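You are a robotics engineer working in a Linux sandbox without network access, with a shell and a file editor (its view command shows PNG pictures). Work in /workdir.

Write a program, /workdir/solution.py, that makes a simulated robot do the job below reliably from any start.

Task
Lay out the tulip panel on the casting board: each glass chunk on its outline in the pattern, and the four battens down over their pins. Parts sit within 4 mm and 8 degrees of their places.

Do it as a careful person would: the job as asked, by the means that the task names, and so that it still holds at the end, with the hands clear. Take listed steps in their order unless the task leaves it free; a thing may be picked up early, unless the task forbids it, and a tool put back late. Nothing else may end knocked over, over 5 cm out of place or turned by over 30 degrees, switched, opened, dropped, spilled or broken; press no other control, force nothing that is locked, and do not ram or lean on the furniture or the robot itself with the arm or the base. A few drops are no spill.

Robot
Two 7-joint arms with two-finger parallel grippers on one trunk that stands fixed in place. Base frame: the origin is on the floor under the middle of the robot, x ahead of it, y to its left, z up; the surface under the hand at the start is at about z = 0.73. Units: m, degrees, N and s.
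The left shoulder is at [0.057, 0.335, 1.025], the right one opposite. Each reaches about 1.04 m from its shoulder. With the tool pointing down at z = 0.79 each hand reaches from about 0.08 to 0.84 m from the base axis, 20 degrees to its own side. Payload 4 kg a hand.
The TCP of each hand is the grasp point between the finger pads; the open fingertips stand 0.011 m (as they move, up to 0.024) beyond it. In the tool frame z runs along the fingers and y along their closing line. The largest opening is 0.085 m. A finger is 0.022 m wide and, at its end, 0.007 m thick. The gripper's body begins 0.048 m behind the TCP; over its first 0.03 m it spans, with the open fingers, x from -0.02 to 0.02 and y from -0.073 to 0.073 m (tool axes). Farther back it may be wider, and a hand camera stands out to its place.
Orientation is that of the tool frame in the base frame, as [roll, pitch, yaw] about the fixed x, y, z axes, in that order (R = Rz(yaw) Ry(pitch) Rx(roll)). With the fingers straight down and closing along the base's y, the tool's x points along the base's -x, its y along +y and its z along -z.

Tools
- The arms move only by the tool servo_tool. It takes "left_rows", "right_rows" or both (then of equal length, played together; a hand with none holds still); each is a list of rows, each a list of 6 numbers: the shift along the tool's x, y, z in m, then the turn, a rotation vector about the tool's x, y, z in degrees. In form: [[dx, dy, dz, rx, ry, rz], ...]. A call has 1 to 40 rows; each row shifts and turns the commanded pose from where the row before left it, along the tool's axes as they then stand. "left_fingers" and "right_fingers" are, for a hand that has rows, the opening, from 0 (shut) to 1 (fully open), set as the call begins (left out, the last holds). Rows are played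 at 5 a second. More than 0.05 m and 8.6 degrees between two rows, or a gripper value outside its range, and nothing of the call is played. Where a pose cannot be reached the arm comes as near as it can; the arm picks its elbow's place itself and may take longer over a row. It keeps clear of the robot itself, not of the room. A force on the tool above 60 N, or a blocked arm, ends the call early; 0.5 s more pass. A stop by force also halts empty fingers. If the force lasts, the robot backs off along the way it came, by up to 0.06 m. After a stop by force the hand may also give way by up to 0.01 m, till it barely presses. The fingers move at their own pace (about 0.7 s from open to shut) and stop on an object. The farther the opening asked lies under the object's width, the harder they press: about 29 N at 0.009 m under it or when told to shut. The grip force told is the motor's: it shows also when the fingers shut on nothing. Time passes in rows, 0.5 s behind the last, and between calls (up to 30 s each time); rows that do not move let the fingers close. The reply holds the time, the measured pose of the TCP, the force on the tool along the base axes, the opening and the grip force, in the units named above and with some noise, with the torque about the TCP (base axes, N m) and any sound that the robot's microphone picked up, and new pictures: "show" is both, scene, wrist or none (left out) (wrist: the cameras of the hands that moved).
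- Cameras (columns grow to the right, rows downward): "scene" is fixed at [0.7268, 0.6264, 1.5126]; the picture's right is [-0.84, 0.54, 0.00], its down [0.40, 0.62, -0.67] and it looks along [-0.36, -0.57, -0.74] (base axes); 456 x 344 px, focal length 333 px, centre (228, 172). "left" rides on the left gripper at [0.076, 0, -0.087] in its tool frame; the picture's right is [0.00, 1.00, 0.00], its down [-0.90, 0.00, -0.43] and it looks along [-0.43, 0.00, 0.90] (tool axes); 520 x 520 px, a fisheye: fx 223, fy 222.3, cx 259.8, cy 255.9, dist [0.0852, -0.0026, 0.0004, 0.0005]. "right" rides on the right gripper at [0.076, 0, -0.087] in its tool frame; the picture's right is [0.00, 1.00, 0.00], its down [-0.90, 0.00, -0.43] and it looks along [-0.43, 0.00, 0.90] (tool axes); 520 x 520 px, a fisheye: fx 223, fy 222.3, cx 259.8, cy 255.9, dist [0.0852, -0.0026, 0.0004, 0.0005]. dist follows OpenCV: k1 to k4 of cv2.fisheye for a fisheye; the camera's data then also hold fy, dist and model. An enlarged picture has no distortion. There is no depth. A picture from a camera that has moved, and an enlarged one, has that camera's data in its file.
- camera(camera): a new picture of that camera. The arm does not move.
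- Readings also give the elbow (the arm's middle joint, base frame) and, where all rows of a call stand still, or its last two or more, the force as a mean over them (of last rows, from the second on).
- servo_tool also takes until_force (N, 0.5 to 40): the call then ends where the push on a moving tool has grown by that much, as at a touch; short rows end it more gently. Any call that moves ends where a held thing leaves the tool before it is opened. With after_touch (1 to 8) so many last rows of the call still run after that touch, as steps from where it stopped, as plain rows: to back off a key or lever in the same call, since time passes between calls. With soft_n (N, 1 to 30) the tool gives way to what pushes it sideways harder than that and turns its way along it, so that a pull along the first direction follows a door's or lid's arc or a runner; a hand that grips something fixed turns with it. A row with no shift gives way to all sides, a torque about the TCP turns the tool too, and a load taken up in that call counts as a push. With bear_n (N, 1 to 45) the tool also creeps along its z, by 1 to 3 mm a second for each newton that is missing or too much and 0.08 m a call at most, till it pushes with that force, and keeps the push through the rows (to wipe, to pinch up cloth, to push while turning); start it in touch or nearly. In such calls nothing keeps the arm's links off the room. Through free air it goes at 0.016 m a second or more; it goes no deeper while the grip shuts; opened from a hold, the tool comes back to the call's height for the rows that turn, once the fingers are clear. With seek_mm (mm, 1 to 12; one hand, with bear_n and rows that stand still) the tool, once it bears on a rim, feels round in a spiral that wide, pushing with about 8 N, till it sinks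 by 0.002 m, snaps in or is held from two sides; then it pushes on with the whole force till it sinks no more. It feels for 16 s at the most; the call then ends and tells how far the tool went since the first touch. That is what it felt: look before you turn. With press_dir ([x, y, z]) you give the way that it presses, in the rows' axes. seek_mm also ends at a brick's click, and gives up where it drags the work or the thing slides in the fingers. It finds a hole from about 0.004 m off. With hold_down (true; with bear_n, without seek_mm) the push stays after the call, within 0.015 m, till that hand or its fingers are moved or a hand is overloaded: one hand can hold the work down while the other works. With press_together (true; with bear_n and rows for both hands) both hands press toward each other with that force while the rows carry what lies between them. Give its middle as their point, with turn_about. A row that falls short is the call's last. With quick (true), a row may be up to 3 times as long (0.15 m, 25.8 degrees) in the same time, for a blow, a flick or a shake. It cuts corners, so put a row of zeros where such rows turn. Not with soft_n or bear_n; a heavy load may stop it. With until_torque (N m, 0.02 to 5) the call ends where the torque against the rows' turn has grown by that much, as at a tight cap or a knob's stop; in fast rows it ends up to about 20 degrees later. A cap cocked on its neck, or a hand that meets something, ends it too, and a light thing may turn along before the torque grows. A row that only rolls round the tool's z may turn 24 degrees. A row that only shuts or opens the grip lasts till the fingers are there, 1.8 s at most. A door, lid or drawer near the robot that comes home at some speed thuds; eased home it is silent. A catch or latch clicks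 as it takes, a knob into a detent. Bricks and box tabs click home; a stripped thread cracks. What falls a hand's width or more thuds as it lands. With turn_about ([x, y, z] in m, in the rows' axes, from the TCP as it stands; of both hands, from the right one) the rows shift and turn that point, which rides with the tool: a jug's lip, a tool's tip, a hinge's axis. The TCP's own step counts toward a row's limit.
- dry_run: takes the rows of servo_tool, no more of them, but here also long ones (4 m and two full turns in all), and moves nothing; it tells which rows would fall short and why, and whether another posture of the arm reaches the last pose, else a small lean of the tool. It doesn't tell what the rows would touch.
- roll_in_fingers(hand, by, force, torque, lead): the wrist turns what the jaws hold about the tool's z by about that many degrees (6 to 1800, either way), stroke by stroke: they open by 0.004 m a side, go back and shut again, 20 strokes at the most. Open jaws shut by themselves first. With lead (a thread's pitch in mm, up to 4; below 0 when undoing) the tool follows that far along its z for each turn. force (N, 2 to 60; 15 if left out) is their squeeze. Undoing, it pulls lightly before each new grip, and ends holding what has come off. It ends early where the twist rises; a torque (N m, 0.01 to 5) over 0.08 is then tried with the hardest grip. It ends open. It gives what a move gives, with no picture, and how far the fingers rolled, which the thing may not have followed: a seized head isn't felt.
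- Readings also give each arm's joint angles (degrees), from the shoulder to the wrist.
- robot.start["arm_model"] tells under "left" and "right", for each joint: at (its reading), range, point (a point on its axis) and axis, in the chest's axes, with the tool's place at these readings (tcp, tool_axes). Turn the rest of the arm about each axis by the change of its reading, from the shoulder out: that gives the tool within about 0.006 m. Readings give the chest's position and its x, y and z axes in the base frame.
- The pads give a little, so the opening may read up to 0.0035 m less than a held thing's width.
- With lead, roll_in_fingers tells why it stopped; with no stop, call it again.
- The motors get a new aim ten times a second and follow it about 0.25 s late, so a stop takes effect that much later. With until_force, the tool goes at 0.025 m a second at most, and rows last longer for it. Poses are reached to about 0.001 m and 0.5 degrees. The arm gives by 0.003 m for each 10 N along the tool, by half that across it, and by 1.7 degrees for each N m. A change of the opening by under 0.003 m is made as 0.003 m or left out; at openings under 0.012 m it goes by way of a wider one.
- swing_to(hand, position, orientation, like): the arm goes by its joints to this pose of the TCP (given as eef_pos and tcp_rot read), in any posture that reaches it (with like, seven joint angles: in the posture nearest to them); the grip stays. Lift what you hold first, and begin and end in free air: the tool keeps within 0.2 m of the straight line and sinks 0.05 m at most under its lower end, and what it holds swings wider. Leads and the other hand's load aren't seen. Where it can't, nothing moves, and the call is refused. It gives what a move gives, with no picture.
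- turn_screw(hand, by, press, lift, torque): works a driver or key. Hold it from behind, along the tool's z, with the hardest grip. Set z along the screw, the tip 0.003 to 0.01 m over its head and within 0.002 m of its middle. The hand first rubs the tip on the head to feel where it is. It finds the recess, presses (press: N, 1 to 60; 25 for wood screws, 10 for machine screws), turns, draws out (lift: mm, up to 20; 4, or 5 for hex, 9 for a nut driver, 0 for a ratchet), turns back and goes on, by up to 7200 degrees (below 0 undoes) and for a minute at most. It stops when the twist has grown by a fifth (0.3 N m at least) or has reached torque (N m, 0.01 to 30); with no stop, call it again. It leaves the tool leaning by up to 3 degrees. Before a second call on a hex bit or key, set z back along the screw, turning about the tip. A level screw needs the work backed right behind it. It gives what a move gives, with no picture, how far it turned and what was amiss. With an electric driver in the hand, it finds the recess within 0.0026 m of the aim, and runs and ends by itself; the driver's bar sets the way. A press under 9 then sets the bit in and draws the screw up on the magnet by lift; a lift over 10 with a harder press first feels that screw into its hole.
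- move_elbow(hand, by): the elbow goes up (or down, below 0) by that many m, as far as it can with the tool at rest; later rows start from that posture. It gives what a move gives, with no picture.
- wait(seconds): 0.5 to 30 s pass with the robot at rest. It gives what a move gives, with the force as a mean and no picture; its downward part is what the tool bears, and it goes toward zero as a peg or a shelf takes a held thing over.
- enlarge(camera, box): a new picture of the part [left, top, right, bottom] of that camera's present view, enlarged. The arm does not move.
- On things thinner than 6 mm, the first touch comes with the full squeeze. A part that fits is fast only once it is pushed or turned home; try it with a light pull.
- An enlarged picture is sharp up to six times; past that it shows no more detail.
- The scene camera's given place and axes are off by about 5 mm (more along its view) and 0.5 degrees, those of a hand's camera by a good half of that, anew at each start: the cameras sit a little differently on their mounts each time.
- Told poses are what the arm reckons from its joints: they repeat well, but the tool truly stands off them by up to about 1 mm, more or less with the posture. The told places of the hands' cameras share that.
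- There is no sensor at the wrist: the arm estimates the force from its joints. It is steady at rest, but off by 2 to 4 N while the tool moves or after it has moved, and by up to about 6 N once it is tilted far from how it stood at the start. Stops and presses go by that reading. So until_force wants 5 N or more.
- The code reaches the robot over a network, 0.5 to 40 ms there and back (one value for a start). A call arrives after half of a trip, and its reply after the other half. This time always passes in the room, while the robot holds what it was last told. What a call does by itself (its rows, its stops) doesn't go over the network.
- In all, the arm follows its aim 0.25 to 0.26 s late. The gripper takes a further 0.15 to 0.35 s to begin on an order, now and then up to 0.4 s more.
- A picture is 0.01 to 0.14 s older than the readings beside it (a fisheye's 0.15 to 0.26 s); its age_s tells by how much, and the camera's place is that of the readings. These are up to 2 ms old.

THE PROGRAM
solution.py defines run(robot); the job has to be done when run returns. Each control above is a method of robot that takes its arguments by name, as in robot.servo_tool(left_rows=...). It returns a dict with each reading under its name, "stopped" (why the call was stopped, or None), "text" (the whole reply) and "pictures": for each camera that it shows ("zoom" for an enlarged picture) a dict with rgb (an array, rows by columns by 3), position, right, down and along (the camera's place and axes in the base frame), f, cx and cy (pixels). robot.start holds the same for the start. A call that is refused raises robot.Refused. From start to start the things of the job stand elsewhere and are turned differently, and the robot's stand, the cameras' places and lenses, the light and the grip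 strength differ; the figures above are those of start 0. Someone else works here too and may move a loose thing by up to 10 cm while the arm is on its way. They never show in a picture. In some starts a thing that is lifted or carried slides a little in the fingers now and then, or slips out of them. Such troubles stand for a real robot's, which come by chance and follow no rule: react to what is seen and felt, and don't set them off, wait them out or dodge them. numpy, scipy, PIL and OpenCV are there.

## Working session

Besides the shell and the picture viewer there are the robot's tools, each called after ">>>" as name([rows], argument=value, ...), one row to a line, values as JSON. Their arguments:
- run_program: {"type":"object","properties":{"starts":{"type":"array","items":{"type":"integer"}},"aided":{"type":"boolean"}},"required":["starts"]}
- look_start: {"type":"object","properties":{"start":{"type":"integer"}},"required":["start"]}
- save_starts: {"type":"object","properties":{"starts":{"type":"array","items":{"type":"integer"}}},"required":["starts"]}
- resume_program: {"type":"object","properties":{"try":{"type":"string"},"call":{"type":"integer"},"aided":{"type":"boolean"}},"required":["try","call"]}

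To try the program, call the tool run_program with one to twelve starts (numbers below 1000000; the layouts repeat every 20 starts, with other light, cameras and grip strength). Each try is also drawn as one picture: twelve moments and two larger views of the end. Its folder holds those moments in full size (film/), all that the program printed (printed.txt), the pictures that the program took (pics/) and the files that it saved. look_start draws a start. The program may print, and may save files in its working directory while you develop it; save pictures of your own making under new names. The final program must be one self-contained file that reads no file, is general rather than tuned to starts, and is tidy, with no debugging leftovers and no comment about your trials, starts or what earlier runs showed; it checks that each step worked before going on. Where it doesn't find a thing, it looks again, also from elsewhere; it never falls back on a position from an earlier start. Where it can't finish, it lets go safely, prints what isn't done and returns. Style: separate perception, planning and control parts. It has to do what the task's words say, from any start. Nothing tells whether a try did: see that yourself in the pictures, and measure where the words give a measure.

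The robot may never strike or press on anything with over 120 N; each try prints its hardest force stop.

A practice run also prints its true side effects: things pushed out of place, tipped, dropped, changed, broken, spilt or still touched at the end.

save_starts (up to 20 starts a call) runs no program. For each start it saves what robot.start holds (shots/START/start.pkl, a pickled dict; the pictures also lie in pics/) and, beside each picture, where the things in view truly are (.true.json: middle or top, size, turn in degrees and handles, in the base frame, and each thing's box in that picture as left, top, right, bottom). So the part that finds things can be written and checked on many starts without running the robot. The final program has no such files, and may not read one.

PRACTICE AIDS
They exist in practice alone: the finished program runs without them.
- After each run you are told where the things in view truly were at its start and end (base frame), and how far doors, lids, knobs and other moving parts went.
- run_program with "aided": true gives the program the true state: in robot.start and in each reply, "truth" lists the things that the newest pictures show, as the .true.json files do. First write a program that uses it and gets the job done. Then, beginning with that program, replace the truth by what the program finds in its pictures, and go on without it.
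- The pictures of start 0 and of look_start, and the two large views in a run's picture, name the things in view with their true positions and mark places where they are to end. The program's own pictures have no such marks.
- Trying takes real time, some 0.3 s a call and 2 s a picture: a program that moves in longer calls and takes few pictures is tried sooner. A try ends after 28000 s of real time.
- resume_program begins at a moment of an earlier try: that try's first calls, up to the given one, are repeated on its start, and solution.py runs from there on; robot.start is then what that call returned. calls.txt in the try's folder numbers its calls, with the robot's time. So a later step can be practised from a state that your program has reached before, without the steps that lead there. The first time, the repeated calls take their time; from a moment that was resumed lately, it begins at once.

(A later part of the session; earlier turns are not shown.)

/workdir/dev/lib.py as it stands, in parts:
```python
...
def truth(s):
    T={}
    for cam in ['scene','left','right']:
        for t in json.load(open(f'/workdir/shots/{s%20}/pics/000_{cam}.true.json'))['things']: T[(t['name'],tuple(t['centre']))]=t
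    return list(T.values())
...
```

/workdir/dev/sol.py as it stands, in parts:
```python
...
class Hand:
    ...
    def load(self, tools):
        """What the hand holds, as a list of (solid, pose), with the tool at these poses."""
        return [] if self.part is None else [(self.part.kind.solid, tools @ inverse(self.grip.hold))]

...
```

```bash
cd /workdir; cat src/g_job.py; cat dev/mk.sh dev/wrap.py dev/lib.py
```

```text
# ======================================================================================
# The job
# ======================================================================================

GOOD, ALLOWED = (2.5 * MM, 4 * DEG), (4 * MM, 8 * DEG)
MOST_TRIES = 7
SURVEY_REACH = 0.24


class Job:
    """Lays out the panel: looks, plans one move, makes it, and checks it."""

    def __init__(self, robot):
        self.robot = robot
        self.hands = {name: Hand(robot, name) for name in HANDS}
        self.chains = {name: hand.chain for name, hand in self.hands.items()}
        self.bench = Bench()

    # ---- Looking

    def use(self, name):
        """The named hand, with the other one out of its way."""
        for other in self.hands.values():
            if other.name != name:
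                other.rest()
        return self.hands[name]

    def nearer_hand(self, point):
        return self.use("left" if point[1] > 0 else "right")

    def look(self, hand, half_size=None):
        view = hand.look(half_size)
        view.board = self.bench.board
        return view

    def look_at(self, hand, target, headings, distance, half_size):
        """Views of the target from those of the headings that the arm can take."""
        views, headings = [], list(headings)
        while headings:
            heading = min(headings, key=lambda h: abs(wrapped(h - hand.heading)))
            headings.remove(heading)
            tool = viewpoint(hand.chain, target, heading, distance)
            if tool is not None:
                hand.travel(tool, FULL_OPENING)
                views.append(self.look(hand, half_size))
        return views

    def calibrate(self, hand):
        """Learn how the hand's camera sits and what it takes for white, from views of the board."""
        sightings = []
        for heading in np.array([45, 135, -135, -45]) * DEG * hand.side:
            target = self.bench.board[:3, 3] + 40 * MM * np.array([np.cos(2 * heading + 1),
                                                                   np.sin(3 * heading), 0])
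            for view in self.look_at(hand, target, [heading], 0.24, 165):
                board = track_board(view, self.bench.board, self.bench.others(), WIDE_TRACK, False)
                if board is not None:
                    sightings.append((view, board))
        if len(sightings) < 3:
            raise Trouble("the casting board was not seen well")
        hand.camera.mount, self.bench.board = fit_mount(*zip(*sightings))
        hand.camera.white = np.median([paper_white(view, self.bench.board) for view, _ in sightings], 0)

    def find_board(self, hand):
        """Look for the board from above, in more and more places, till its print is made out."""
        for x, y, heading in (*self.bench.board[:2, 3], 180), (0.45, 0, 90), (0.45, 0.15, -90):
            tool = viewpoint(hand.chain, np.array([x, y, TABLE_Z]), heading * DEG, 0.34)
            if tool is not None:
                hand.travel(tool)
                view = self.look(hand)
                rough = search_board(view)[0]
                covers = [(solid, rough @ inverse(self.bench.board) @ lies)
                          for solid, lies in self.bench.others() if self.bench.is_on_board(lies)]
                board = track_board(view, rough, covers + hand.load(hand.tool), WIDE_TRACK)
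                if board is not None:
                    self.bench.move_board(pose(board[:3, 3], UP * yaw_of(board)))
                    return
        raise Trouble("the casting board was not found")

    def survey(self, centre):
        """Look over a stretch of the table from three sides."""
        centre = np.r_[centre[:2], LEVELS[1]]
        hand = self.nearer_hand(centre)
        views = self.look_at(hand, centre, np.array([60, 180, -60]) * DEG, 0.31, 140)
        if views:
            self.bench.revise(views, centre, SURVEY_REACH)

    def search(self, part):
        """Survey where the part was last seen, then farther and farther off, till it is found."""
        near = self.bench.board[:3, 3] if part.last_seen is None else part.last_seen
        spots = level_grid((0.32, -0.48), (0.7, 0.5), 0.24, LEVELS[1]).reshape(-1, 3)
        for centre in [near, *sorted(spots, key=lambda spot: np.linalg.norm(spot - near))]:
            self.survey(centre)
            if part.lies is not None:
                return
        part.tries = MOST_TRIES
        raise Trouble(f"the {part.kind.name} was not found")

    def study(self, part):
        """Measure the part closely from both its long sides, wherever it may have got to."""
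        kind = part.kind
        for _ in range(3):
            if part.lies is None:
                self.search(part)
            centre, lengthwise = part.lies[:3, 3], part.lies[:3, :3] @ kind.lengthwise
            headings = np.arctan2(lengthwise[1], lengthwise[0]) + np.array([90, -90]) * DEG
            views = self.look_at(self.nearer_hand(centre), centre, headings,
                                 0.16 + 0.55 * kind.radius, 140 if kind.is_batten else 115)
            if (self.bench.find(part, views, centre, 0.06 + kind.radius)
                    and np.linalg.norm(part.lies[:3, 3] - centre) < 30 * MM):
                return
        raise Trouble(f"the {kind.name} could not be measured")

    # ---- Moving parts

    def planner(self, part):
        return Planner(part.kind, self.bench.others(part), self.bench.board, self.chains)

    def parking(self, planner, near):
        """Free, level poses for the planner's part, at the few spots nearest to a point."""
        turns = pose(rotvec=np.arange(0, 360, 30)[:, None] * DEG * UP)
        spots = sorted(self.bench.level_spots, key=lambda spot: np.linalg.norm(spot - near))
        goals = np.array([shifted(turn, spot + UP * planner.kind.height / 2)
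                          for spot in spots for turn in turns])
        return planner.free(goals, 12 * MM)[:48]

    def pick(self, part, grip):
        """Hover over the part, see that it is still there, and take it."""
        hand = self.use(grip.hand)
        hand.travel(backed(part.lies @ grip.hold, HOVER), grip.opening)
        if not self.bench.confirm(part, [self.look(hand, None if part.kind.is_batten else 130)]):
            raise Trouble(f"the {part.kind.name} is no longer where it was")
        hand.take(part, grip, part.lies)

    def hand_over(self, move):
        """Pass the part from one hand to the other, which takes it by two other faces."""
        giver, taker = self.hands[move.take.hand], self.hands[move.put.hand]
        part = giver.part
        giver.rise()
        giver.play(route(giver.tool, shifted(giver.tool, UP * (move.meeting[2, 3] - SAFE_Z))))
        giver.travel(move.meeting @ move.take.hold)
        taker.travel(backed(move.meeting @ move.put.hold, STAND_OFF), move.put.width + 2 * MOST_SPARE)
        self.look(taker, 130)
        taker.take(part, move.put, giver.tool @ inverse(move.take.hold))
        giver.let_go(move.take.width + 2 * MOST_SPARE)
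        part.lies = None
        giver.back_off(STAND_OFF)
        giver.rest()

    def put_home(self, hand, move):
        """Hover over the part's place, take a new bearing on the board, and lower the part."""
        kind = hand.part.kind
        on_board = inverse(self.planned_board) @ move.goal
        aside = np.zeros(3)
        for _ in range(4):
            hand.travel(self.bench.board @ on_board @ hand.grip.hold)
            if not self.bench.follow_board(self.look(hand), hand.load(hand.tool)):
                self.find_board(hand)
                continue
            goal = self.bench.board @ on_board
            if kind.is_batten:
                aside = 2.5 * MM * unit((goal[:3, 3] - self.bench.board[:3, 3]) * (1, 1, 0))
            if hand.lower(goal, aside, SEATING_FORCE if kind.is_batten else TOUCH_FORCE) < 2.5 * MM:
                hand.let_go(move.put.opening)
                return
            if not kind.is_batten:
                break
        raise Trouble(f"the {kind.name} would not go down in its place")

    def put_aside(self, hand, move):
        hand.travel(move.goal @ hand.grip.hold)
        hand.lower(move.goal)
        hand.let_go(move.put.opening)

    def check(self, hand, part):
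        """Look at a part that has just been let go in its place."""
        part.lies = laid_flat(part.kind, part.lies, LEVELS[2:])
        views = self.look_at(hand, part.lies[:3, 3], [hand.heading], 0.2 + 0.4 * part.kind.radius, 150)
        if not (views and self.bench.follow_board(views[0]) and self.bench.confirm(part, views)):
            self.study(part)

    def lay(self, part):
        """Bring the part to its place, or to a spot from which that is easier."""
        self.study(part)
        if self.bench.is_home(part, *GOOD):
            return
        planner = self.planner(part)
        self.planned_board = self.bench.board
        homes = planner.free(self.bench.homes(part.kind), -2 * MM, heed_pins=False)
        for goals in (homes, self.parking(planner, MEETING_PLACE)) if len(homes) else ():
            move = planner.one_handed(part.lies, goals) or planner.two_handed(part.lies, goals)
            if move is not None:
                break
        else:
            part.passed_over += 1
            raise Trouble(f"no way was found to move the {part.kind.name}")
        self.pick(part, move.take)
        if move.meeting is not None:
            self.hand_over(move)
        hand = self.hands[move.put.hand]
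        if goals is homes:
            self.put_home(hand, move)
            self.check(hand, part)
        else:
            self.put_aside(hand, move)

    def empty_hands(self):
        """Put down whatever a hand still holds, at a free spot."""
        for name, hand in self.hands.items():
            if hand.part is not None:
                self.use(name)
                planner = self.planner(hand.part)
                move = planner.putting_down(hand.grip, self.parking(planner, hand.tool[:3, 3]))
                if move is not None:
                    self.put_aside(hand, move)

    # ---- The whole

    def prepare(self):
        self.bench.board = search_board(View(self.robot.start["pictures"]["scene"], Camera()))[0]
        for name in HANDS[::-1]:
            hand = self.use(name)
            try:
                self.calibrate(hand)
            except Trouble:
                self.find_board(hand)
                self.calibrate(hand)
            self.survey(self.bench.board[:3, 3] + (0, 0.3 * hand.side, 0))

    def next_part(self, parts):
        """Chunks come before battens, and short battens before the long ones that flank them."""
        due = [part for part in parts if part.tries < MOST_TRIES and not self.bench.is_home(part, *GOOD)]
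        return min(due, default=None, key=lambda part: (part.kind.is_batten, part.passed_over,
                                                        part.kind.is_batten * part.kind.radius))

    def inspect(self, parts):
        """Look over the whole board from two sides and bring all that lies on it up to date."""
        hand = self.nearer_hand(self.bench.board[:3, 3])
        headings = yaw_of(self.bench.board) + np.array([90, -90]) * DEG
        views = self.look_at(hand, self.bench.board[:3, 3], headings, 0.26, 140)
        if not all([self.bench.follow_board(view) for view in views]):
            self.find_board(hand)
        for part in parts:
            if self.bench.is_home(part, *ALLOWED) and not self.bench.confirm(part, views):
                self.study(part)

    def lay_all(self, parts):
        for _ in range(4):
            while (part := self.next_part(parts)) is not None:
                part.tries += 1
                try:
                    self.lay(part)
                except Trouble as trouble:
                    print(f"Trying again: {trouble}.")
                    self.empty_hands()
            self.inspect(parts)
            if self.next_part(parts) is None:
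                return

    def do(self):
        self.prepare()
        self.lay_all([part for part in self.bench.parts if not part.kind.is_batten])
        self.lay_all(self.bench.parts)


def run(robot):
    job = Job(robot)
    try:
        job.do()
    except Trouble as trouble:
        print(f"Stopping: {trouble}.")
    job.empty_hands()
    for hand in job.hands.values():
        hand.rest()
    left = [part.kind.name for part in job.bench.parts if not job.bench.is_home(part, *ALLOWED)]
    print(f"Not done: {', '.join(left)}." if left else "The panel is laid out.")
#!/bin/bash
# builds the development solution.py: a frozen copy of the sources plus the logging wrapper
cd /workdir; n=sol_$(date +%H%M%S); mkdir -p dev/builds; cat src/*.py > dev/builds/$n.py; cp dev/builds/$n.py dev/sol.py
cat > solution.py <<E2
import sys
sys.path[:0]=['/workdir/dev','/workdir/dev/builds']
import $n as S, wrap
def run(robot): wrap.wrap(S,robot)
E2
python -c "import sys; sys.path.insert(0,'/workdir/dev'); import sol"
"""Development wrapper: logs what the program does (and the truth in aided runs) to log.txt / views/."""
import os,pickle,time,traceback,copy,sys
import numpy as np, cv2
np.set_printoptions(precision=1,suppress=True,linewidth=200)
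def wrap(S,robot,entry=None):
    cv2.setNumThreads(1)
    os.makedirs('views',exist_ok=True); F=open('log.txt','w',buffering=1); t0=time.time()
    st=dict(n=0,calls=0,truth={},time=0.0,job=None,stack=[])
    def log(*a): print(f"{time.time()-t0:5.0f} r{st['time']:4.0f} c{st['calls']:<3}",*a,file=F)
    def note_truth(r):
        T=r.get('truth')
        if not T: return
        if isinstance(T,dict): T=[t for v in T.values() for t in v]
        st['now']=T
    note_truth(robot.start); st.setdefault('now',[])
    KIND={k.colour+' glass chunk':k for k in S.CHUNKS}; KIND.update({k.name:k for k in S.BATTENS})
    def bbmid(k,P):
        o=k.solid.outline; mid=(o.min(0)+o.max(0))/2; return S.carry(P,np.array([[*mid,0]]))[0]
    def vs(k,P):
        if P is None: return 'None'
        s=f"at{(P[:3,3]*1000).round().astype(int)} t{np.degrees(np.arccos(np.clip(P[2,2],-1,1))):.0f}"
        ts=[t for t in st['now'] if KIND.get(t['name']) is k]
        if not ts: return s
        t=min(ts,key=lambda t:np.linalg.norm(bbmid(k,P)-t['centre']))
        A=k.nearest_alike(P,S.pose(t['centre'],[0,0,np.radians(t['yaw'])]))
        return s+f"/{t['tilt']} err{(bbmid(k,A)-t['centre'])*1000} y{np.degrees(S.wrapped(S.yaw_of(A)-np.radians(t['yaw']))):.0f}"
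    def bvs(B):
        ts=[t for t in st['now'] if t['name']=='casting board']
        s=f"{B[:3,3]*1000} y{np.degrees(S.yaw_of(B)):.2f}"
        return s+(f" err{(B[:2,3]-ts[0]['centre'][:2])*1000}" if ts else '')
    class R:
        Refused=robot.Refused; start=robot.start
        def __getattr__(self,name):
            def call(**kw):
                st['calls']+=1; r=getattr(robot,name)(**kw); note_truth(r); st['time']=r.get('time',st['time']); st['last']=r
                if name=='swing_to': log('  swing',kw['hand'])
                if r.get('stopped') and ('as much as was asked' not in r['stopped'] or st['stack'][-1:]!=['lower']): log('  STOP',st['stack'][-1:],r['stopped'][:230])
                snd=[l for l in r.get('text','').split('\n') if 'sound' in l or 'heard' in l]
                if snd: log('  SOUND',snd)
                return r
            return call
    def patch(cls,name,after=None,before=None):
        f=getattr(cls,name)
        def g(*a,**k):
            b=before(*a,**k) if before else None
            st['stack'].append(name)
            try: r=f(*a,**k)
            except S.Trouble as e:
                if not getattr(e,'logged',0): log('  TROUBLE',name,e); e.logged=1
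                raise
            finally: st['stack'].pop()
            if after: after(r,b,*a,**k)
            return r
        setattr(cls,name,g)
    def looked(v,b,job,hand,*a):
        st['n']+=1; v.number=st['n']; w=copy.copy(v); w.cache={}; w.camera=dict(mount=v.camera.mount,white=v.camera.white); w.hand=None
        d=dict(w.__dict__); d['rgb']=cv2.imencode('.png',v.rgb)[1]
        names=[p.kind.name for p in job.bench.parts]
        pickle.dump(dict(view=d,tool=hand.tool,width=hand.width,hand=hand.name,stack=list(st['stack']),truth=st['now'],board=job.bench.board,parts=[(p.kind.name,p.lies) for p in job.bench.parts],
            load=hand.part and (hand.part.kind.name,hand.grip.hold),current=st.get('cur')),open(f"views/{st['n']:03}.pkl",'wb'))
    patch(S.Job,'look',looked)
    nums=lambda V:'v'+','.join(str(getattr(v,'number','?')) for v in V)
    ag=S.agreement
    def agreement(*a,**k): st['ag']=r=ag(*a,**k); return r
    S.agreement=agreement
    patch(S,'find_part',lambda r,b,k,V,*a,**kw:(r[0] is not None or 'study' in st['stack']) and log('  find',k.name,nums(V),f'{r[1]:.2f}',vs(k,r[0])))
    patch(S.Bench,'confirm',lambda r,b,B,p,V:log('  confirm' if r else '  NOT confirmed',p.kind.name,nums(V),f"{st['ag']:.2f}",'moved',(p.lies-b)[:3,3]*1000,vs(p.kind,p.lies),
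        ('home %.1f %.1f'%min((d*1000,np.degrees(a)) for d,a in [p.kind.apart(p.lies,B.board@pl) for pl in p.kind.places]) if B.is_on_board(p.lies) else '')),lambda B,p,V:p.lies)
    patch(S.Bench,'follow_board',lambda r,b,B,v,*a:log('  board' if r else '  NO board',nums([v]),bvs(B.board)))
    patch(S.Job,'calibrate',lambda r,b,J,h:log('calibrated',h.name,h.camera.mount[:3,3]*1000,np.degrees(S.rotvec_of(h.camera.mount)).round(2).tolist(),h.camera.white.round(2).tolist(),bvs(J.bench.board)))
    patch(S.Job,'find_board',lambda r,b,J,h:log('FOUND board',bvs(J.bench.board)))
    def start_lay(J,p): st['cur']=p.kind.name; log('LAY',p.kind.name,p.tries)
    patch(S.Job,'lay',None,start_lay)
    for n in ('survey','search','inspect','empty_hands','hand_over','put_aside'): patch(S.Job,n,None,lambda J,*a,n=n:log(n,*[x for x in a if isinstance(x,np.ndarray)]))
    for n in ('study','pick','put_home','check'): patch(S.Job,n)
    def lean(T): return round(np.degrees(np.arccos(-T[2,2].clip(-1,1))))
    def gd(k,g,at):
        tip=S.carry(g.hold,S.UP[None]*S.tip_reach(g.width))[0]
        return f'{g.hand[0]} lean{lean(at@g.hold)} spare{(g.opening-g.width)*500:.1f} tip{(tip*1000).round().astype(int)}'
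    for n in ('one_handed','two_handed'): patch(S.Planner,n,lambda m,b,P,lies,goals,n=n:log('  '+n,m and gd(P.kind,m.take,lies)+' > '+gd(P.kind,m.put,m.goal)))
    patch(S.Hand,'take',lambda r,b,h,p,g,lies:log('  took',f'w{(h.width-g.width)*1000:.1f}',(S.inverse(lies@g.hold)@h.tool)[:3,3]*1000))
    patch(S.Hand,'lower',lambda r,b,h,goal,*a:log('  lowered',(h.tool-goal@h.grip.hold)[:3,3]*1000,np.degrees(S.rotvec_of(h.tool@S.inverse(goal@h.grip.hold))),'F',np.array(st['last'][h.name+'_ft_force']),bool(st['last']['stopped'])))
    patch(S.Hand,'travel')
    try: (entry or S.run)(R())
    except Exception: log(traceback.format_exc()); raise
    finally: log('END')
import glob,types,pickle,json,sys,time
import numpy as np, cv2
np.set_printoptions(precision=2,suppress=True,linewidth=170)
def source(): return ''.join(open(f).read() for f in sorted(glob.glob('/workdir/src/*.py')))
open('/workdir/dev/sol.py','w').write(source())
sys.path.insert(0,'/workdir/dev')
import sol as S
from scipy.spatial.transform import Rotation as Rot
def tool_of(r,h): return S.pose(r[h+'_eef_pos'],Rot.from_euler('xyz',r[h+'_tcp_rot'],degrees=True).as_rotvec())
def mkview(r,h,cam,key=None,rr=None):
    rr=rr or r
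    return S.View(r['pictures'][key or h],cam,S.gripper(tool_of(rr,h),rr[h+'_grip_width'],[S.PALM]))
def truth(s):
    T={}
    for cam in ['scene','left','right']:
        for t in json.load(open(f'/workdir/shots/{s%20}/pics/000_{cam}.true.json'))['things']: T[(t['name'],tuple(t['centre']))]=t
    return list(T.values())
def grid(ims,cols):
    ims=list(ims)
    while len(ims)%cols: ims.append(np.zeros_like(ims[0]))
    return np.vstack([np.hstack(ims[i:i+cols]) for i in range(0,len(ims),cols)])
def save(name,im): cv2.imwrite('/workdir/view/'+name+'.png',np.ascontiguousarray(im[...,::-1]))
KIND={k.colour+' glass chunk':k for k in S.CHUNKS}; KIND.update({k.name:k for k in S.BATTENS})
def true_pose(t):
    k=KIND[t['name']]; o=k.solid.outline; mid=(o.min(0)+o.max(0))/2
    return S.pose(t['centre'],[0,0,np.radians(t['yaw'])])@S.pose([-mid[0],-mid[1],0])
def true_board(T):
    t=[t for t in T if t['name']=='casting board'][0]
    return S.pose([*t['centre'][:2],0.748],[0,0,np.radians(t['yaw'])])
def load(run):
    L=pickle.load(open(run+'/views.pkl','rb'))
    for t,h,v in L: v.cache={}; v.hand=S.gripper(v.tool,v.opening,[S.PALM])
    return L,truth(int(run.split('start')[-1]))
SURV=sorted(glob.glob('/workdir/runs/00[89]_start*'))
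def draw(im,v,solid,P,col=(255,255,255),k=1):
    for a,b,_,_ in solid.edges:
        p=v.project(S.carry(P,np.linspace(solid.corners[a],solid.corners[b],6)))
        cv2.polylines(im,[np.round((p+0.5)*k*16-8).astype(np.int32)],False,col,1,cv2.LINE_AA,4)
def loadcal(run):
    L,T=load(run); C=pickle.load(open('/workdir/dev/cal.pkl','rb'))
    for t,h,v in L: v.camera.mount,v.camera.white,v.board=C[run,h]
    return L,T,{h:C[run,h][2] for h in S.HANDS}
PAL={'red':(255,0,0),'orange':(255,140,0),'brown':(120,60,0),'yellow':(255,255,0),'green':(0,220,0),'teal':(0,220,220),'blue':(0,60,255),'purple':(160,0,255),'pink':(255,140,200),'cream':(255,255,255),'wood':(200,170,110)}
def matim(v):
    M=S.material_maps(v); return (sum(M[k][...,None]*np.array(c) for k,c in PAL.items()).clip(0,255)*(0.3+0.7*v.clear[...,None])).astype(np.uint8)
BYNAME={k.name:k for k in S.CHUNKS+S.BATTENS}
def rec(run,n):
    """view n of a logged run, with its record"""
    import os
    d=pickle.load(open((run if '/' in run else glob.glob('/workdir/runs/'+run+'*')[0])+f'/views/{n:03}.pkl','rb'))
    v=S.View.__new__(S.View); v.__dict__.update(d['view']); v.rgb=cv2.imdecode(v.rgb,-1); v.camera=S.Camera(**v.camera); v.cache={}
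    v.hand=S.gripper(d['tool'],d['width'],[S.PALM]); v.d=d
    v.covers=[(BYNAME[n].solid,P) for n,P in d['parts'] if P is not None]
    v.load=[(BYNAME[d['load'][0]].solid,d['tool']@S.inverse(d['load'][1]))] if d['load'] else []
    return v
def others(v,name): return [(BYNAME[n].solid,P) for n,P in v.d['parts'] if P is not None and n!=name]
def part_of(v,name): return [P for n,P in v.d['parts'] if n==name][0]
def crop(v,k,P,half=0.05,size=340,extra=(),mat=False,marks=True):
    c=v.project(P[None,:3,3])[0]; r=half/v.pixel_size(P[:3,3]); s=size/(2*r)
    M=np.array([[s,0,size/2-0.5-s*c[0]],[0,s,size/2-0.5-s*c[1]]])
    im=cv2.warpAffine(matim(v) if mat else np.clip((v.rgb/255.)**0.8*255*1.1,0,255).astype(np.uint8),M,(size,size),flags=cv2.INTER_CUBIC)
    f=lambda X:tuple(np.round((M@np.r_[v.project(X[None])[0],1])*16).astype(int))
    if marks:
        for X in S.carry(P,k.solid.corners): cv2.circle(im,f(X),24,(255,255,255),-1,cv2.LINE_AA,4)
        spots,across,sure,off,plain=S.part_edges(k,(),P,v,0.003)
        if len(spots):
            for X,a,o,p,su in zip(spots,across,off,plain,sure):
                if su*p>0.1: cv2.line(im,f(X),f(X+a*o),(0,255,255),1,cv2.LINE_AA,4); cv2.circle(im,f(X),14,(0,0,0),-1,cv2.LINE_AA,4)
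    return im
```

```bash
cd /workdir; python - <<'E'
import sys; sys.path.insert(0,'dev')
import json,collections
for s in (0,3):
    T={}
    for cam in ['scene','left','right']:
        for t in json.load(open(f'/workdir/shots/{s}/pics/000_{cam}.true.json'))['things']: T[(t['name'],tuple(t['centre']))]=t
    print(s,[(t['name'],t['centre'],t['yaw'],t.get('tilt')) for t in T.values()])
E
ls runs; ls dev; cat runs/011_start0*/log.txt | head -70
```

```text
0 [('casting board', [0.429, -0.07, 0.747], -94.0, 0), ('long batten', [0.427, -0.271, 0.752], 178.0, 0), ('long batten', [0.424, -0.371, 0.752], 178.0, 0), ('short batten', [0.425, -0.321, 0.752], 178.0, 0), ('short batten', [0.436, -0.44, 0.752], -3.0, 0), ('red glass chunk', [0.317, 0.274, 0.751], 83.0, 0), ('pink glass chunk', [0.587, 0.384, 0.746], -127.0, 30), ('orange glass chunk', [0.318, 0.145, 0.751], -79.0, 0), ('cream glass chunk', [0.317, 0.21, 0.751], -96.0, 0), ('green glass chunk', [0.416, 0.28, 0.751], 37.0, 0), ('teal glass chunk', [0.527, 0.245, 0.751], -34.0, 0), ('yellow glass chunk', [0.446, 0.195, 0.751], -83.0, 0), ('blue glass chunk', [0.528, 0.148, 0.751], -98.0, 0), ('brown glass chunk', [0.389, 0.174, 0.751], 90.0, 0), ('purple glass chunk', [0.321, 0.39, 0.748], -116.0, 11), ('felt board', [0.422, 0.243, 0.735], -89.0, 0)]
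3 [('casting board', [0.408, 0.029, 0.747], -177.0, 0), ('long batten', [0.423, -0.171, 0.752], 171.0, 0), ('long batten', [0.407, -0.269, 0.752], 171.0, 0), ('short batten', [0.415, -0.22, 0.752], 171.0, 0), ('short batten', [0.399, -0.319, 0.752], 171.0, 0), ('red glass chunk', [0.278, 0.378, 0.751], 82.0, 0), ('pink glass chunk', [0.475, 0.511, 0.743], 173.0, 90), ('orange glass chunk', [0.287, 0.253, 0.751], 125.0, 0), ('cream glass chunk', [0.278, 0.313, 0.751], -97.0, 0), ('green glass chunk', [0.374, 0.438, 0.751], 17.0, 0), ('teal glass chunk', [0.488, 0.345, 0.751], -35.0, 0), ('yellow glass chunk', [0.398, 0.354, 0.751], 17.0, 0), ('blue glass chunk', [0.488, 0.249, 0.751], -99.0, 0), ('brown glass chunk', [0.402, 0.273, 0.751], -121.0, 0), ('purple glass chunk', [0.281, 0.474, 0.751], -55.0, 0), ('felt board', [0.383, 0.345, 0.735], -90.0, 0)]
002_start4
003_start0
004_start0
005_start0
006_start0
007_start0
008_start0
008_start3
009_start22
009_start24
009_start25
009_start30
009_start31
009_start33
009_start35
009_start37
010_start6
011_start0
011_start1
012_start0
013_start0
014_start0
015_start43
015_start45
015_start48
015_start50
015_start53
015_start55
__pycache__
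ba.pkl
ba.py
builds
cal.pkl
col.pkl
collect.py
ex.py
found.pkl
g1.py
geo.py
kin.py
lib.py
mk.sh
mont.py
o1.py
pins.py
sol.py
src_v1
t1.py
t2.py
t3.py
t_bias.py
t_board.py
t_board2.py
t_cal.py
t_col.py
t_conv.py
t_find.py
t_graze.py
t_off.py
t_plan.py
t_study.py
t_survey.py
tile.py
wrap.py
   32 r  24 c9   calibrated right [0.9 2.1 1.6] [-0.31, -0.07, 0.06] [1.03, 1.01, 0.96] [429.  -69.8 748. ] y-94.19 err[-0.   0.2]
   32 r  24 c9   survey [ 0.4 -0.4  0.7]
   64 r  35 c15    find cream chunk v5,6,7 0.17 at[ 556 -416  729] t176/0 err[ 239.7 -622.5  -22.1] y94
   72 r  35 c15    find brown chunk v5,6,7 0.16 at[ 471 -296  767] t77/0 err[  78.6 -469.9   15.9] y88
   78 r  35 c15    find long batten v5,6,7 1.01 at[ 427 -270  752] t0/0 err[0.3 0.5 0. ] y-0
   82 r  35 c15    find long batten v5,6,7 0.96 at[ 424 -370  752] t0/0 err[-0.3  0.6  0. ] y-0
   85 r  35 c15    find short batten v5,6,7 0.99 at[ 425 -320  752] t0/0 err[0.5 0.5 0. ] y-0
   88 r  35 c15    find short batten v5,6,7 0.98 at[ 436 -440  752] t0/0 err[0.3 0.4 0. ] y-1
  131 r  86 c24  calibrated left [ 1.3 -3.2  1.6] [-0.27, -0.31, 0.48] [1.06, 1.0, 0.94] [427.3 -70.4 748.1] y-94.23 err[-1.7 -0.4]
  131 r  86 c24  survey [0.4 0.2 0.7]
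  159 r 108 c31    find pink chunk v12,13,14 0.86 at[584 386 745] t33/30 err[-0.3 -1.3 -0. ] y-1
  164 r 108 c31    find orange chunk v12,13,14 0.78 at[314 144 751] t0/0 err[-0.8  0.4 -0. ] y-0
  167 r 108 c31    find red chunk v12,13,14 0.80 at[320 274 751] t0/0 err[-1.   0.8  0. ] y-0
  171 r 108 c31    find blue chunk v12,13,14 0.78 at[531 147 751] t0/0 err[-1.  -1.3  0. ] y-1
  173 r 108 c31    find yellow chunk v12,13,14 0.78 at[445 195 751] t0/0 err[-1.5  0.1  0. ] y0
  176 r 108 c31    find cream chunk v12,13,14 0.77 at[320 210 751] t0/0 err[-0.4  0.2 -0. ] y-0
  180 r 108 c31    find green chunk v12,13,14 0.66 at[419 286 751] t0/0 err[ 0.3  0.1 -0. ] y-0
  184 r 108 c31    find teal chunk v12,13,14 0.81 at[523 246 751] t0/0 err[-0.6 -0.8 -0. ] y-1
  187 r 108 c31    find brown chunk v12,13,14 0.59 at[387 170 749] t11/0 err[-2.4 -0.  -2.2] y-1
  191 r 108 c31    find purple chunk v12,13,14 0.77 at[317 384 750] t11/11 err[-0.3 -0.7  1.1] y1
  191 r 108 c31  LAY pink chunk 1
  224 r 145 c35    find pink chunk v15,16 0.89 at[583 386 746] t30/30 err[-0.9 -0.6  0.3] y-1
  226 r 145 c35    one_handed l lean30 spare7.0 tip[ 1 -4  0] > l lean0 spare7.0 tip[ 1 -4  0]
  233 r 154 c37    confirm pink chunk v17 0.74 moved [ 3.7 -2.7  0. ] at[587 384 746] t30/30 err[ 2.8 -3.3  0.3] y-1 
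  237 r 160 c39    took w-0.1 [-0.3  0.1  0.7]
  245 r 165 c42    board v18 [428.2 -70.5 748.5] y-94.26 err[-0.8 -0.5]
  252 r 171 c43    lowered [ 0.2  0.2 -1. ] [ 0.3 -0.   0.2] F [0.7 1.2 7.1] False
  259 r 175 c47    board v19 [427.2 -70.2 747.7] y-94.25 err[-1.8 -0.2]
  260 r 175 c47    confirm pink chunk v19 0.52 moved [-5.  -0.1  0. ] at[467 -28 758] t0/0 err[-2.5 -0.4 -0.8] y-0 home 4.8 0.2
  260 r 175 c47  LAY pink chunk 2
  277 r 189 c52    find pink chunk v20,21 0.85 at[469 -28 759] t0/0 err[ 0.2 -0.3  0. ] y-1
  277 r 189 c52  LAY orange chunk 1
  295 r 206 c57    find orange chunk v22,23 0.80 at[314 143 751] t0/0 err[-0.8  0.   0. ] y-0
  297 r 206 c57    one_handed l lean0 spare7.0 tip[-1 -4 -5] > l lean0 spare7.0 tip[-1 -4 -5]
  304 r 216 c59    confirm orange chunk v24 0.75 moved [-0.1 -0.3  0. ] at[313 143 751] t0/0 err[-0.9 -0.3  0. ] y0 
  309 r 221 c61    took w-0.1 [-0.6  0.1  0.4]
  316 r 225 c64    board v25 [428.8 -70.4 748.3] y-94.14 err[-0.2 -0.4]
  323 r 231 c65    lowered [-0.1 -0.7 -0.8] [-0.1  0.   0. ] F [2.3 1.3 6.5] False
  329 r 235 c69    board v26 [427.5 -70.5 747.9] y-94.22 err[-1.5 -0.5]
  330 r 235 c69    confirm orange chunk v26 0.57 moved [ 1.3 -0.1  0. ] at[ 466 -119  759] t0/0 err[-1.7 -0.5 -0.4] y0 home 1.5 0.4
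  330 r 235 c69  LAY red chunk 1
  340 r 244 c73    find red chunk v27,28 0.88 at[320 273 751] t0/0 err[-0.9 -0.2 -0. ] y-0
  343 r 244 c73    one_handed l lean0 spare7.0 tip[ 0  0 -5] > l lean0 spare1.8 tip[ 0  0 -5]
  348 r 253 c75    confirm red chunk v29 0.77 moved [-0.4 -0.   0. ] at[320 273 751] t0/0 err[-1.3 -0.2 -0. ] y-0 
  353 r 259 c77    took w0.1 [ 0.2 -0.1  0.2]
  362 r 268 c81    swing left
  365 r 270 c83    board v30 [428.  -70.4 747.5] y-93.79 err[-1.  -0.4]
  370 r 275 c84    lowered [ 0.  -0.3  0.6] [-0.1  0.  -0.1] F [-0.1  2.6  6.6] False
  375 r 280 c88    board v31 [427.8 -70.1 747.8] y-94.23 err[-1.2 -0.1]
  375 r 280 c88    confirm red chunk v31 0.66 moved [-0.9  0.2  0. ] at[467 -73 759] t0/0 err[-1.2 -0.5  0.3] y-0 home 1.0 0.1
  375 r 280 c88  LAY blue chunk 1
  387 r 289 c92    find blue chunk v32,33 0.90 at[532 148 751] t0/0 err[-0.6 -0.3 -0. ] y-0
  390 r 289 c92    one_handed l lean0 spare7.0 tip[ 1  0 -5] > l lean0 spare1.7 tip[ 1  0 -5]
  398 r 298 c94    confirm blue chunk v34 0.79 moved [-1.3 -0.9  0. ] at[530 147 751] t0/0 err[-1.9 -1.1 -0. ] y-0 
  404 r 305 c96    took w-0.0 [ 0.1 -0.2  0.5]
  410 r 308 c99    board v35 [427.4 -70.4 748.4] y-94.11 err[-1.6 -0.4]
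  417 r 314 c100   lowered [ 0.2  0.2 -0.7] [ 0.1 -0.1 -0.1] F [1.4 0.  2. ] True
  422 r 317 c104   board v36 [427.  -69.9 748.3] y-94.31 err[-2.   0.1]
  422 r 317 c104   confirm blue chunk v36 0.59 moved [ 0.7 -0.2  0. ] at[485  14 759] t0/0 err[-1.6 -0.6 -0.1] y0 home 1.0 0.3
  422 r 317 c104 LAY yellow chunk 1
  432 r 326 c108   find yellow chunk v37,38 0.68 at[447 195 750] t119/0 err[ 0.5 -0.1 -0.7] y4
  438 r 326 c108   one_handed r lean33 spare6.2 tip[4 4 1] > r lean30 spare2.6 tip[4 4 1]
  450 r 342 c111   confirm yellow chunk v39 0.64 moved [ 1.1 -1.1  0. ] at[448 194 750] t119/0 err[ 1.6 -1.2 -0.7] y4 
  454 r 347 c112   STOP ['take'] stopped in row 17 (right hand): the force on the tool changed by as much as was asked; the commanded pose now lies on the row's line, as far along as the tool got
  455 r 348 c113   TROUBLE take the right hand did not get hold of the yellow chunk
  455 r 348 c113 empty_hands
  455 r 348 c113 LAY yellow chunk 2
  469 r 362 c118   find yellow chunk v40,41 0.73 at[445 195 751] t0/0 err[-1.1  0.1  0. ] y-7
  470 r 362 c118   one_handed l lean0 spare7.0 tip[ 0 -4 -5] > l lean0 spare3.4 tip[ 0 -4 -5]
  478 r 373 c120   confirm yellow chunk v42 0.66 moved [-0.3 -0.1  0. ] at[445 195 751] t0/0 err[-1.3 -0.   0. ] y0 
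```

View /workdir/start0/pics/000_scene.png

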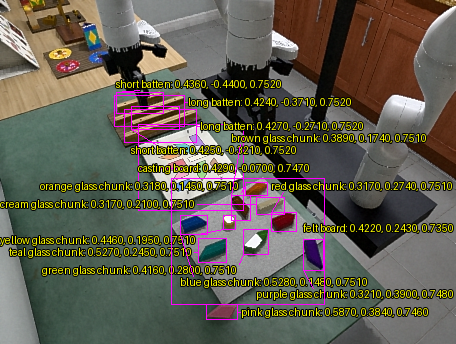

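```bash
cd /workdir; cat dev/t_off.py dev/t_plan.py dev/t_study.py; grep -n "batten" runs/011_start0/log.txt | tail -22 | cut -c1-170; grep lowered runs/011_start[01]/log.txt | cut -c1-140 | tail -22; python - <<'E'
import sys; sys.path.insert(0,'dev')
from lib import *
st=pickle.load(open('shots/3/start.pkl','rb'))
print({k:v for k,v in st.items() if k.startswith('left_')}); print({k:v for k,v in st['pictures']['left'].items() if k!='rgb'})
for s in range(20): print(s,[(t['name'].split()[0],t['tilt']) for t in truth(s) if t['tilt']>2])
E
```

```text
from lib import *
from collections import defaultdict
D=defaultdict(list)
for run in SURV:
    L,T,B=loadcal(run)
    for tag,h,v in L:
        if tag[:5] in('close','surve') and not tag.endswith('raw'):
            for t in T:
                if t['name'] in KIND and t['tilt']==0 and ('chunk' in t['name'])==(h=='left'):
                    k=KIND[t['name']]; P=S.shifted(true_pose(t),B[h][:3,3]-true_board(T)[:3,3])
                    sp,ac,bo=S.seen_edges(k,P,v,()); m=bo>0.95
                    if m.sum()<8: continue
                    top=(sp[m,2]>0.752)
                    for byc in (True,False):
                        off,pl=S.edge_offsets(k,v,sp[m],ac[m],0.003,byc)
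                        for tp in (True,False):
                            D[k.colour,tag[:5],byc,tp]+=list(off[(top==tp)&(pl>0.05)]*1000)
        v.cache={}
print('median offset (mad) mm: survey colour top/bottom, grad top/bottom | close ...')
for c in PAL:
    print(f'{c:7s}',' '.join('%5.2f(%.2f)'%(np.median(x),np.median(abs(x-np.median(x)))) if len(x) else '     -     ' for x in [np.array(D[c,tg,b,tp]) for tg in('surve','close') for b in (True,False) for tp in (True,False)]))
from lib import *
import pickle
FOUND={}
def parts_of(s):
    T=truth(s); B=true_board(T); out=[]
    for t in T:
        if t['name'] not in KIND: continue
        k=KIND[t['name']]; P=true_pose(t); o=k.solid.outline; mid=(o.min(0)+o.max(0))/2
        if t['tilt']>80:
            best=None
            for r in k.rests[1:]:
                if abs(r[2,2])>0.1: continue
                z=S.carry(r,np.array([[*mid,0]]))[0]
                e=min(abs(t['centre'][2]-z[2]-l) for l in (0.73,0.74))
                if best is None or e<best[0]: best=(e,r,z)
            _,r,z=best; R=S.pose(rotvec=S.UP*(np.radians(t['yaw'])-S.yaw_of(r)))@r; R[:3,3]=0
            P=S.shifted(R,np.array(t['centre'])-S.carry(R,np.array([[*mid,0]]))[0])
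        elif t['tilt']>2:
            f=[q for q in T if q['name']==('batten board' if k.is_batten else 'felt board')]
            f=np.array(f[0]['centre']) if f else B[:3,3]+[0,-0.29 if k.is_batten else 0.31,0]
            d=(np.array(t['centre'])-f)[:2]/[0.131,0.157]; a=np.argmax(abs(d)); u=np.zeros(3); u[a]=np.sign(d[a])
            if k.is_batten: u=P[:3,1]*np.sign(P[1,1])*-1
            P=S.turned(P,np.cross(S.UP,u)*np.radians(t['tilt'])); P=S.shifted(P,S.UP*(0.73-S.lowest([(k.solid,P)])))
        out.append([k,P,t['tilt']])
    order=S.CHUNKS+S.BATTENS[::-1]
    return sorted(out,key=lambda p:order.index(p[0])),B
def lean(T): return round(np.degrees(np.arccos(-T[2,2].clip(-1,1))))
def chains_of(s):
    r=pickle.load(open(f'/workdir/shots/{s}/start.pkl','rb')); chest=S.frame(r['chest position'],*r['chest axes'][:2])
    return {h:S.Chain(r['arm_model'][h],chest) for h in S.HANDS}
if __name__=='__main__':
  for s in map(int,sys.argv[1:]):
    P,B=parts_of(s); C=chains_of(s); line=[]; t0=time.time()
    for p in P:
        k,lies,tl=p; t1=time.time()
        pl=S.Planner(k,[(q[0].solid,q[1]) for q in P if q is not p],B,C)
        goals=pl.free(np.array([B@pc@sy for pc in k.places for sy in k.symmetries]),-0.002,False)
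        m=pl.one_handed(lies,goals) or pl.two_handed(lies,goals)
        if m is None: line.append(f'{k.name[:4]}(t{tl}):NONE'); p[1]=goals[0]; continue
        def d(g,at):
            tip=S.carry(g.hold,S.UP[None]*S.tip_reach(g.width))[0]
            return f'{g.hand[0]}{lean(at@g.hold)}/{(g.opening-g.width)*500:.0f}'
        tip=S.carry(m.put.hold,S.UP[None]*S.tip_reach(m.put.width))[0]
        if s==0 or tl or m.take.hand!=('right' if k.is_batten else 'left') or lean(m.goal@m.put.hold) or m.take.opening-m.take.width<0.009 or time.time()-t1>4:
          line.append(f'{k.name[:4]}(t{tl}):{d(m.take,lies)}>{d(m.put,m.goal)} d{(k.height/2-tip[2])*1000:.0f} o{np.hypot(*tip[:2])*1000:.0f} {time.time()-t1:.0f}s')
        p[1]=m.goal
    print(s,round(time.time()-t0),' | '.join(line),flush=True)
from lib import *
import re,os
cv2.setNumThreads(1)
def cases(runs):
    for run in runs:
        run=os.path.basename(run)
        if os.path.exists(f'/workdir/runs/{run}/studies.txt'):
            for l in open(f'/workdir/runs/{run}/studies.txt'):
                name,nums,c=eval(l); yield run,name,nums
        else:
            for l in open(f'/workdir/runs/{run}/log.txt'):
                m=re.search(r'find (\w+ \w+) v(\d+),(\d+) ',l)
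                if m: yield run,m[1],[int(m[2]),int(m[3])]
def bbmid(k,P):
    o=k.solid.outline; mid=(o.min(0)+o.max(0))/2; return S.carry(P,np.array([[*mid,0]]))[0]
def nearest_truth(k,V,c):
    ts=[t for v in V for t in v.d['truth'] if KIND.get(t['name']) is k]
    return min(ts,key=lambda t:np.linalg.norm(c-t['centre'])) if ts else None
def errs(k,P,t):
    A=k.nearest_alike(P,S.pose(t['centre'],[0,0,np.radians(t['yaw'])]))
    tilt=min(np.degrees(np.arccos(np.clip((P@k.symmetries)[:,2,2],-1,1))),key=lambda a:abs(a-t['tilt']))
    return np.r_[(bbmid(k,A)-t['centre'])*1000,np.degrees(S.wrapped(S.yaw_of(A)-np.radians(t['yaw']))) if t['tilt']<50 else 0,tilt-t['tilt']]
def aim(V): return np.mean([v.on_level(v.eye+v.told[:3,2],0.755) for v in V],0)
def covers_of(V,k,c): return [(s,P) for s,P in V[0].covers if not (s is k.solid and np.linalg.norm(P[:3,3]-c)<0.02)]
if __name__=='__main__':
    E=[];SC=[];T=[]
    for run,name,nums in cases(sum([sorted(glob.glob('/workdir/runs/'+a+'*')) for a in sys.argv[1:]],[])):
        V=[rec(run,n) for n in nums]; k=BYNAME[name]
        if not V: continue
        c=aim(V); t=nearest_truth(k,V,c)
        r=0.06+k.radius; t0=time.time()
        cov=covers_of(V,k,c)
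        if k.is_batten and not V[0].covers: cov=[(KIND[q['name']].solid,true_pose(q)) for q in V[0].d['truth'] if q['name'] in KIND and q['centre']!=t['centre']]
        sc,P=S.find_part(k,V,c[:2]-r,c[:2]+r,cov); T.append(time.time()-t0)
        there=t is not None and np.linalg.norm(c-t['centre'])<0.08
        if not there: print(run,name,nums,f'ABSENT {sc:.2f}'); continue
        if P is None: print(run,name,nums,'NONE'); continue
        e=errs(k,P,t); bad=(np.abs(e)>[2.2,2.2,1.5,2.5,2.5]).any() or (t['tilt']==0 and e[4]>0.1)
        if bad or sc<0.6: print(run,name,nums,f'{sc:.2f} t{t["tilt"]}',e.round(1),'BAD'*bool(bad))
        E.append(e); SC.append(sc)
    print(len(E),'median',np.median(E,0),'mad',np.median(np.abs(E-np.median(E,0)),0),'scores',np.percentile(SC,[0,10,50,90]),'time',np.mean(T))
327: 2425 r1643 c516   find long batten v182,183 0.90 at[ 426 -320  752] t0/0 err[0.3 0.1 0. ] y-1
329: 2430 r1650 c518   confirm long batten v184 0.94 moved [-0.5 -0.2  0. ] at[ 426 -320  752] t0/0 err[-0.3 -0.1  0. ] y-1 
339: 2550 r1736 c545   TROUBLE put_home the long batten would not go down in its place
343: 2562 r1752 c548 LAY long batten 4
344: 2574 r1762 c553   find long batten v197,198 0.86 at[ 427 -320  752] t0/0 err[0.  0.4 0. ] y-0
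346: 2579 r1769 c555   confirm long batten v199 0.94 moved [-0.9 -0.7  0. ] at[ 426 -320  752] t0/0 err[-0.9 -0.3  0. ] y-0 
356: 2701 r1850 c582   TROUBLE put_home the long batten would not go down in its place
360: 2718 r1864 c585 LAY long batten 5
361: 2731 r1873 c590   find long batten v212,213 0.86 at[ 427 -319  752] t0/0 err[ 0.3 -0.   0. ] y-1
363: 2738 r1880 c592   confirm long batten v214 0.94 moved [-0.6 -0.6  0. ] at[ 427 -320  752] t0/0 err[-0.3 -0.6  0. ] y-0 
373: 2876 r1964 c619   TROUBLE put_home the long batten would not go down in its place
377: 2888 r1979 c622 LAY long batten 6
378: 2899 r1988 c627   find long batten v227,228 0.85 at[ 427 -319  752] t0/0 err[0.4 0.2 0. ] y-0
380: 2905 r1995 c629   confirm long batten v229 0.89 moved [-0.4 -0.4  0. ] at[ 427 -319  752] t0/0 err[-0.  -0.2  0. ] y-0 
390: 3048 r2081 c656   TROUBLE put_home the long batten would not go down in its place
394: 3065 r2097 c659 LAY long batten 7
395: 3079 r2107 c664   find long batten v242,243 0.87 at[ 426 -320  752] t0/0 err[0.3 0.2 0. ] y-0
397: 3087 r2114 c666   confirm long batten v244 0.92 moved [-0.7 -0.1  0. ] at[ 426 -320  752] t0/0 err[-0.4  0.1  0. ] y-0 
407: 3210 r2197 c693   TROUBLE put_home the long batten would not go down in its place
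425: 3260 r2233 c705   confirm long batten v257,258 0.49 moved [ 2.2 -1.8  0. ] at[526 -79 757] t0/0 err[-0.1 -2.  -3.4] y-0 home 3.2 0.1
426: 3260 r2233 c705   confirm short batten v257,258 1.00 moved [ 1.4 -2.   0. ] at[ 420 -193  757] t0/0 err[-0.9 -1.4 -2.9] y-0 home 2.6 0.1
427: 3260 r2233 c705   confirm short batten v257,258 0.89 moved [1.2 1.4 0. ] at[438  53 758] t0/0 err[ 0.6  1.3 -2. ] y-0 home 2.2 0.3
runs/011_start1/log.txt:  338 r 248 c78    lowered [ 0.4 -0.1  0.8] [ 0.  -0.4 -0.1] F [0.3 0.7 1.2] True
runs/011_start1/log.txt:  378 r 288 c94    lowered [ 0.3 -0.3 -2. ] [-0.2  0.2  0.3] F [0.9 0.2 3.2] False
runs/011_start1/log.txt:  424 r 325 c110   lowered [ 0.7 -0.4  0.4] [-0.  -0.   0.1] F [2.3 0.5 1.8] True
runs/011_start1/log.txt:  469 r 365 c126   lowered [ 1.3  0.2 -1.3] [ 0.  -0.1 -0. ] F [1.  1.7 5.9] False
runs/011_start1/log.txt:  514 r 404 c142   lowered [ 0.   0.3 -0. ] [-0.   0.1 -0.2] F [1.7 1.5 2. ] True
runs/011_start1/log.txt:  574 r 450 c159   lowered [-0.  -0.4 -0.9] [-0.1 -0.3  0.4] F [0.9 2.4 5.1] False
runs/011_start1/log.txt:  621 r 487 c175   lowered [ 0.1 -0.7 -0.2] [-0.2  0.1  0.2] F [0.4 2.5 5.9] False
runs/011_start1/log.txt:  666 r 524 c191   lowered [ 0.5  0.3 -2.1] [0.3 0.  0. ] F [-0.3  1.   5.6] False
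runs/011_start1/log.txt: 1015 r 741 c250   lowered [ 0.   0.  -2.5] [ 0.  -0.4 -0.2] F [0.2 2.4 2.4] False
runs/011_start1/log.txt: 1245 r 990 c338   lowered [ 0.  -0.9 -2.8] [ 0.3 -0.2  0.2] F [0.6 1.7 4.3] False
runs/011_start1/log.txt: 1331 r1060 c361   lowered [ 0.2 -0.3 -2. ] [ 0.  -0.1  0.1] F [1.1 1.2 6.8] False
runs/011_start1/log.txt: 1365 r1096 c375   lowered [0.1 0.4 0.3] [-0.1 -0.2  0.3] F [-0.2  2.5  5.9] False
runs/011_start1/log.txt: 2309 r1536 c445   lowered [0.4 0.4 1.2] [0.1 0.1 0.1] F [0.3 1.4 1. ] True
runs/011_start1/log.txt: 2686 r1948 c589   lowered [ 0.8 -0.2 -0.1] [ 0.2 -0.2 -0.1] F [-2.2 -0.4  6. ] False
runs/011_start1/log.txt: 2751 r1999 c610   lowered [-0.6  0.1  0.1] [-0.   0.1  0. ] F [-2.4 -0.9  8.3] False
runs/011_start1/log.txt: 2796 r2034 c626   lowered [-0.1 -0.  -1. ] [-0.1  0.1 -0. ] F [-2.7 -0.1  5.5] False
runs/011_start1/log.txt: 2842 r2076 c642   lowered [0.6 0.1 0.2] [-0.1 -0.1 -0. ] F [-0.6 -0.3  6.2] False
runs/011_start1/log.txt: 2943 r2160 c669   lowered [-0.4  0.4  6. ] [ 0.1 -0.   0.1] F [-0.3  0.8  1.5] True
runs/011_start1/log.txt: 3025 r2228 c694   lowered [-0.3  0.4 -4.2] [-0.1  0.1 -0. ] F [ 1.   0.3 -0.3] False
runs/011_start1/log.txt: 3153 r2332 c727   lowered [-0.1 -0.5 -0.5] [-0.  -0.3 -0.2] F [1.8 1.  3. ] True
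runs/011_start1/log.txt: 3234 r2396 c748   lowered [ 0.2 -0.4 -2.9] [-0.1 -0.4 -0.3] F [0.5 0.5 2.2] False
runs/011_start1/log.txt: 3353 r2492 c777   lowered [-0.6  0.4 -4.3] [-0.3 -0.1  0.5] F [1.1 0.9 0.2] False
{'left_eef_pos': [0.4849, 0.4077, 1.0615], 'left_tcp_rot': [-180.0, 0.0, -179.9], 'left_ft_force': [0.0, 0.0, 0.0], 'left_torque': [0.0, 0.0, 0.0], 'left_grip_width': 0.0853, 'left_gripper_force': 0.1, 'left_joint angles': [16.2, 18.7, 37.9, 84.4, -11.5, 80.9, -158.0], 'left_elbow': [0.1951, 0.2979, 1.422]}
{'position': array([0.41, 0.41, 1.15]), 'right': array([-0.,  1.,  0.]), 'down': array([0.9 , 0.  , 0.43]), 'along': array([ 0.43,  0.  , -0.9 ]), 'f': 223.0, 'cx': 259.8, 'cy': 255.9, 'fy': 222.3, 'dist': array([ 0.09, -0.  ,  0.  ,  0.  ]), 'model': 'fisheye', 'age_s': 0.186}
0 [('pink', 30), ('purple', 11)]
1 []
2 [('short', 13)]
3 [('pink', 90)]
4 [('short', 90), ('pink', 15)]
5 [('short', 13), ('purple', 90)]
6 [('purple', 18)]
7 [('purple', 16)]
8 [('short', 90), ('purple', 23)]
9 [('pink', 12)]
10 [('short', 12), ('pink', 34), ('green', 12), ('purple', 13)]
11 [('short', 11)]
12 [('short', 90)]
13 [('short', 90), ('pink', 22), ('purple', 23)]
14 [('pink', 14)]
15 [('short', 22), ('pink', 21), ('brown', 90)]
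16 []
17 [('short', 9), ('purple', 15)]
18 [('purple', 26)]
19 []
```

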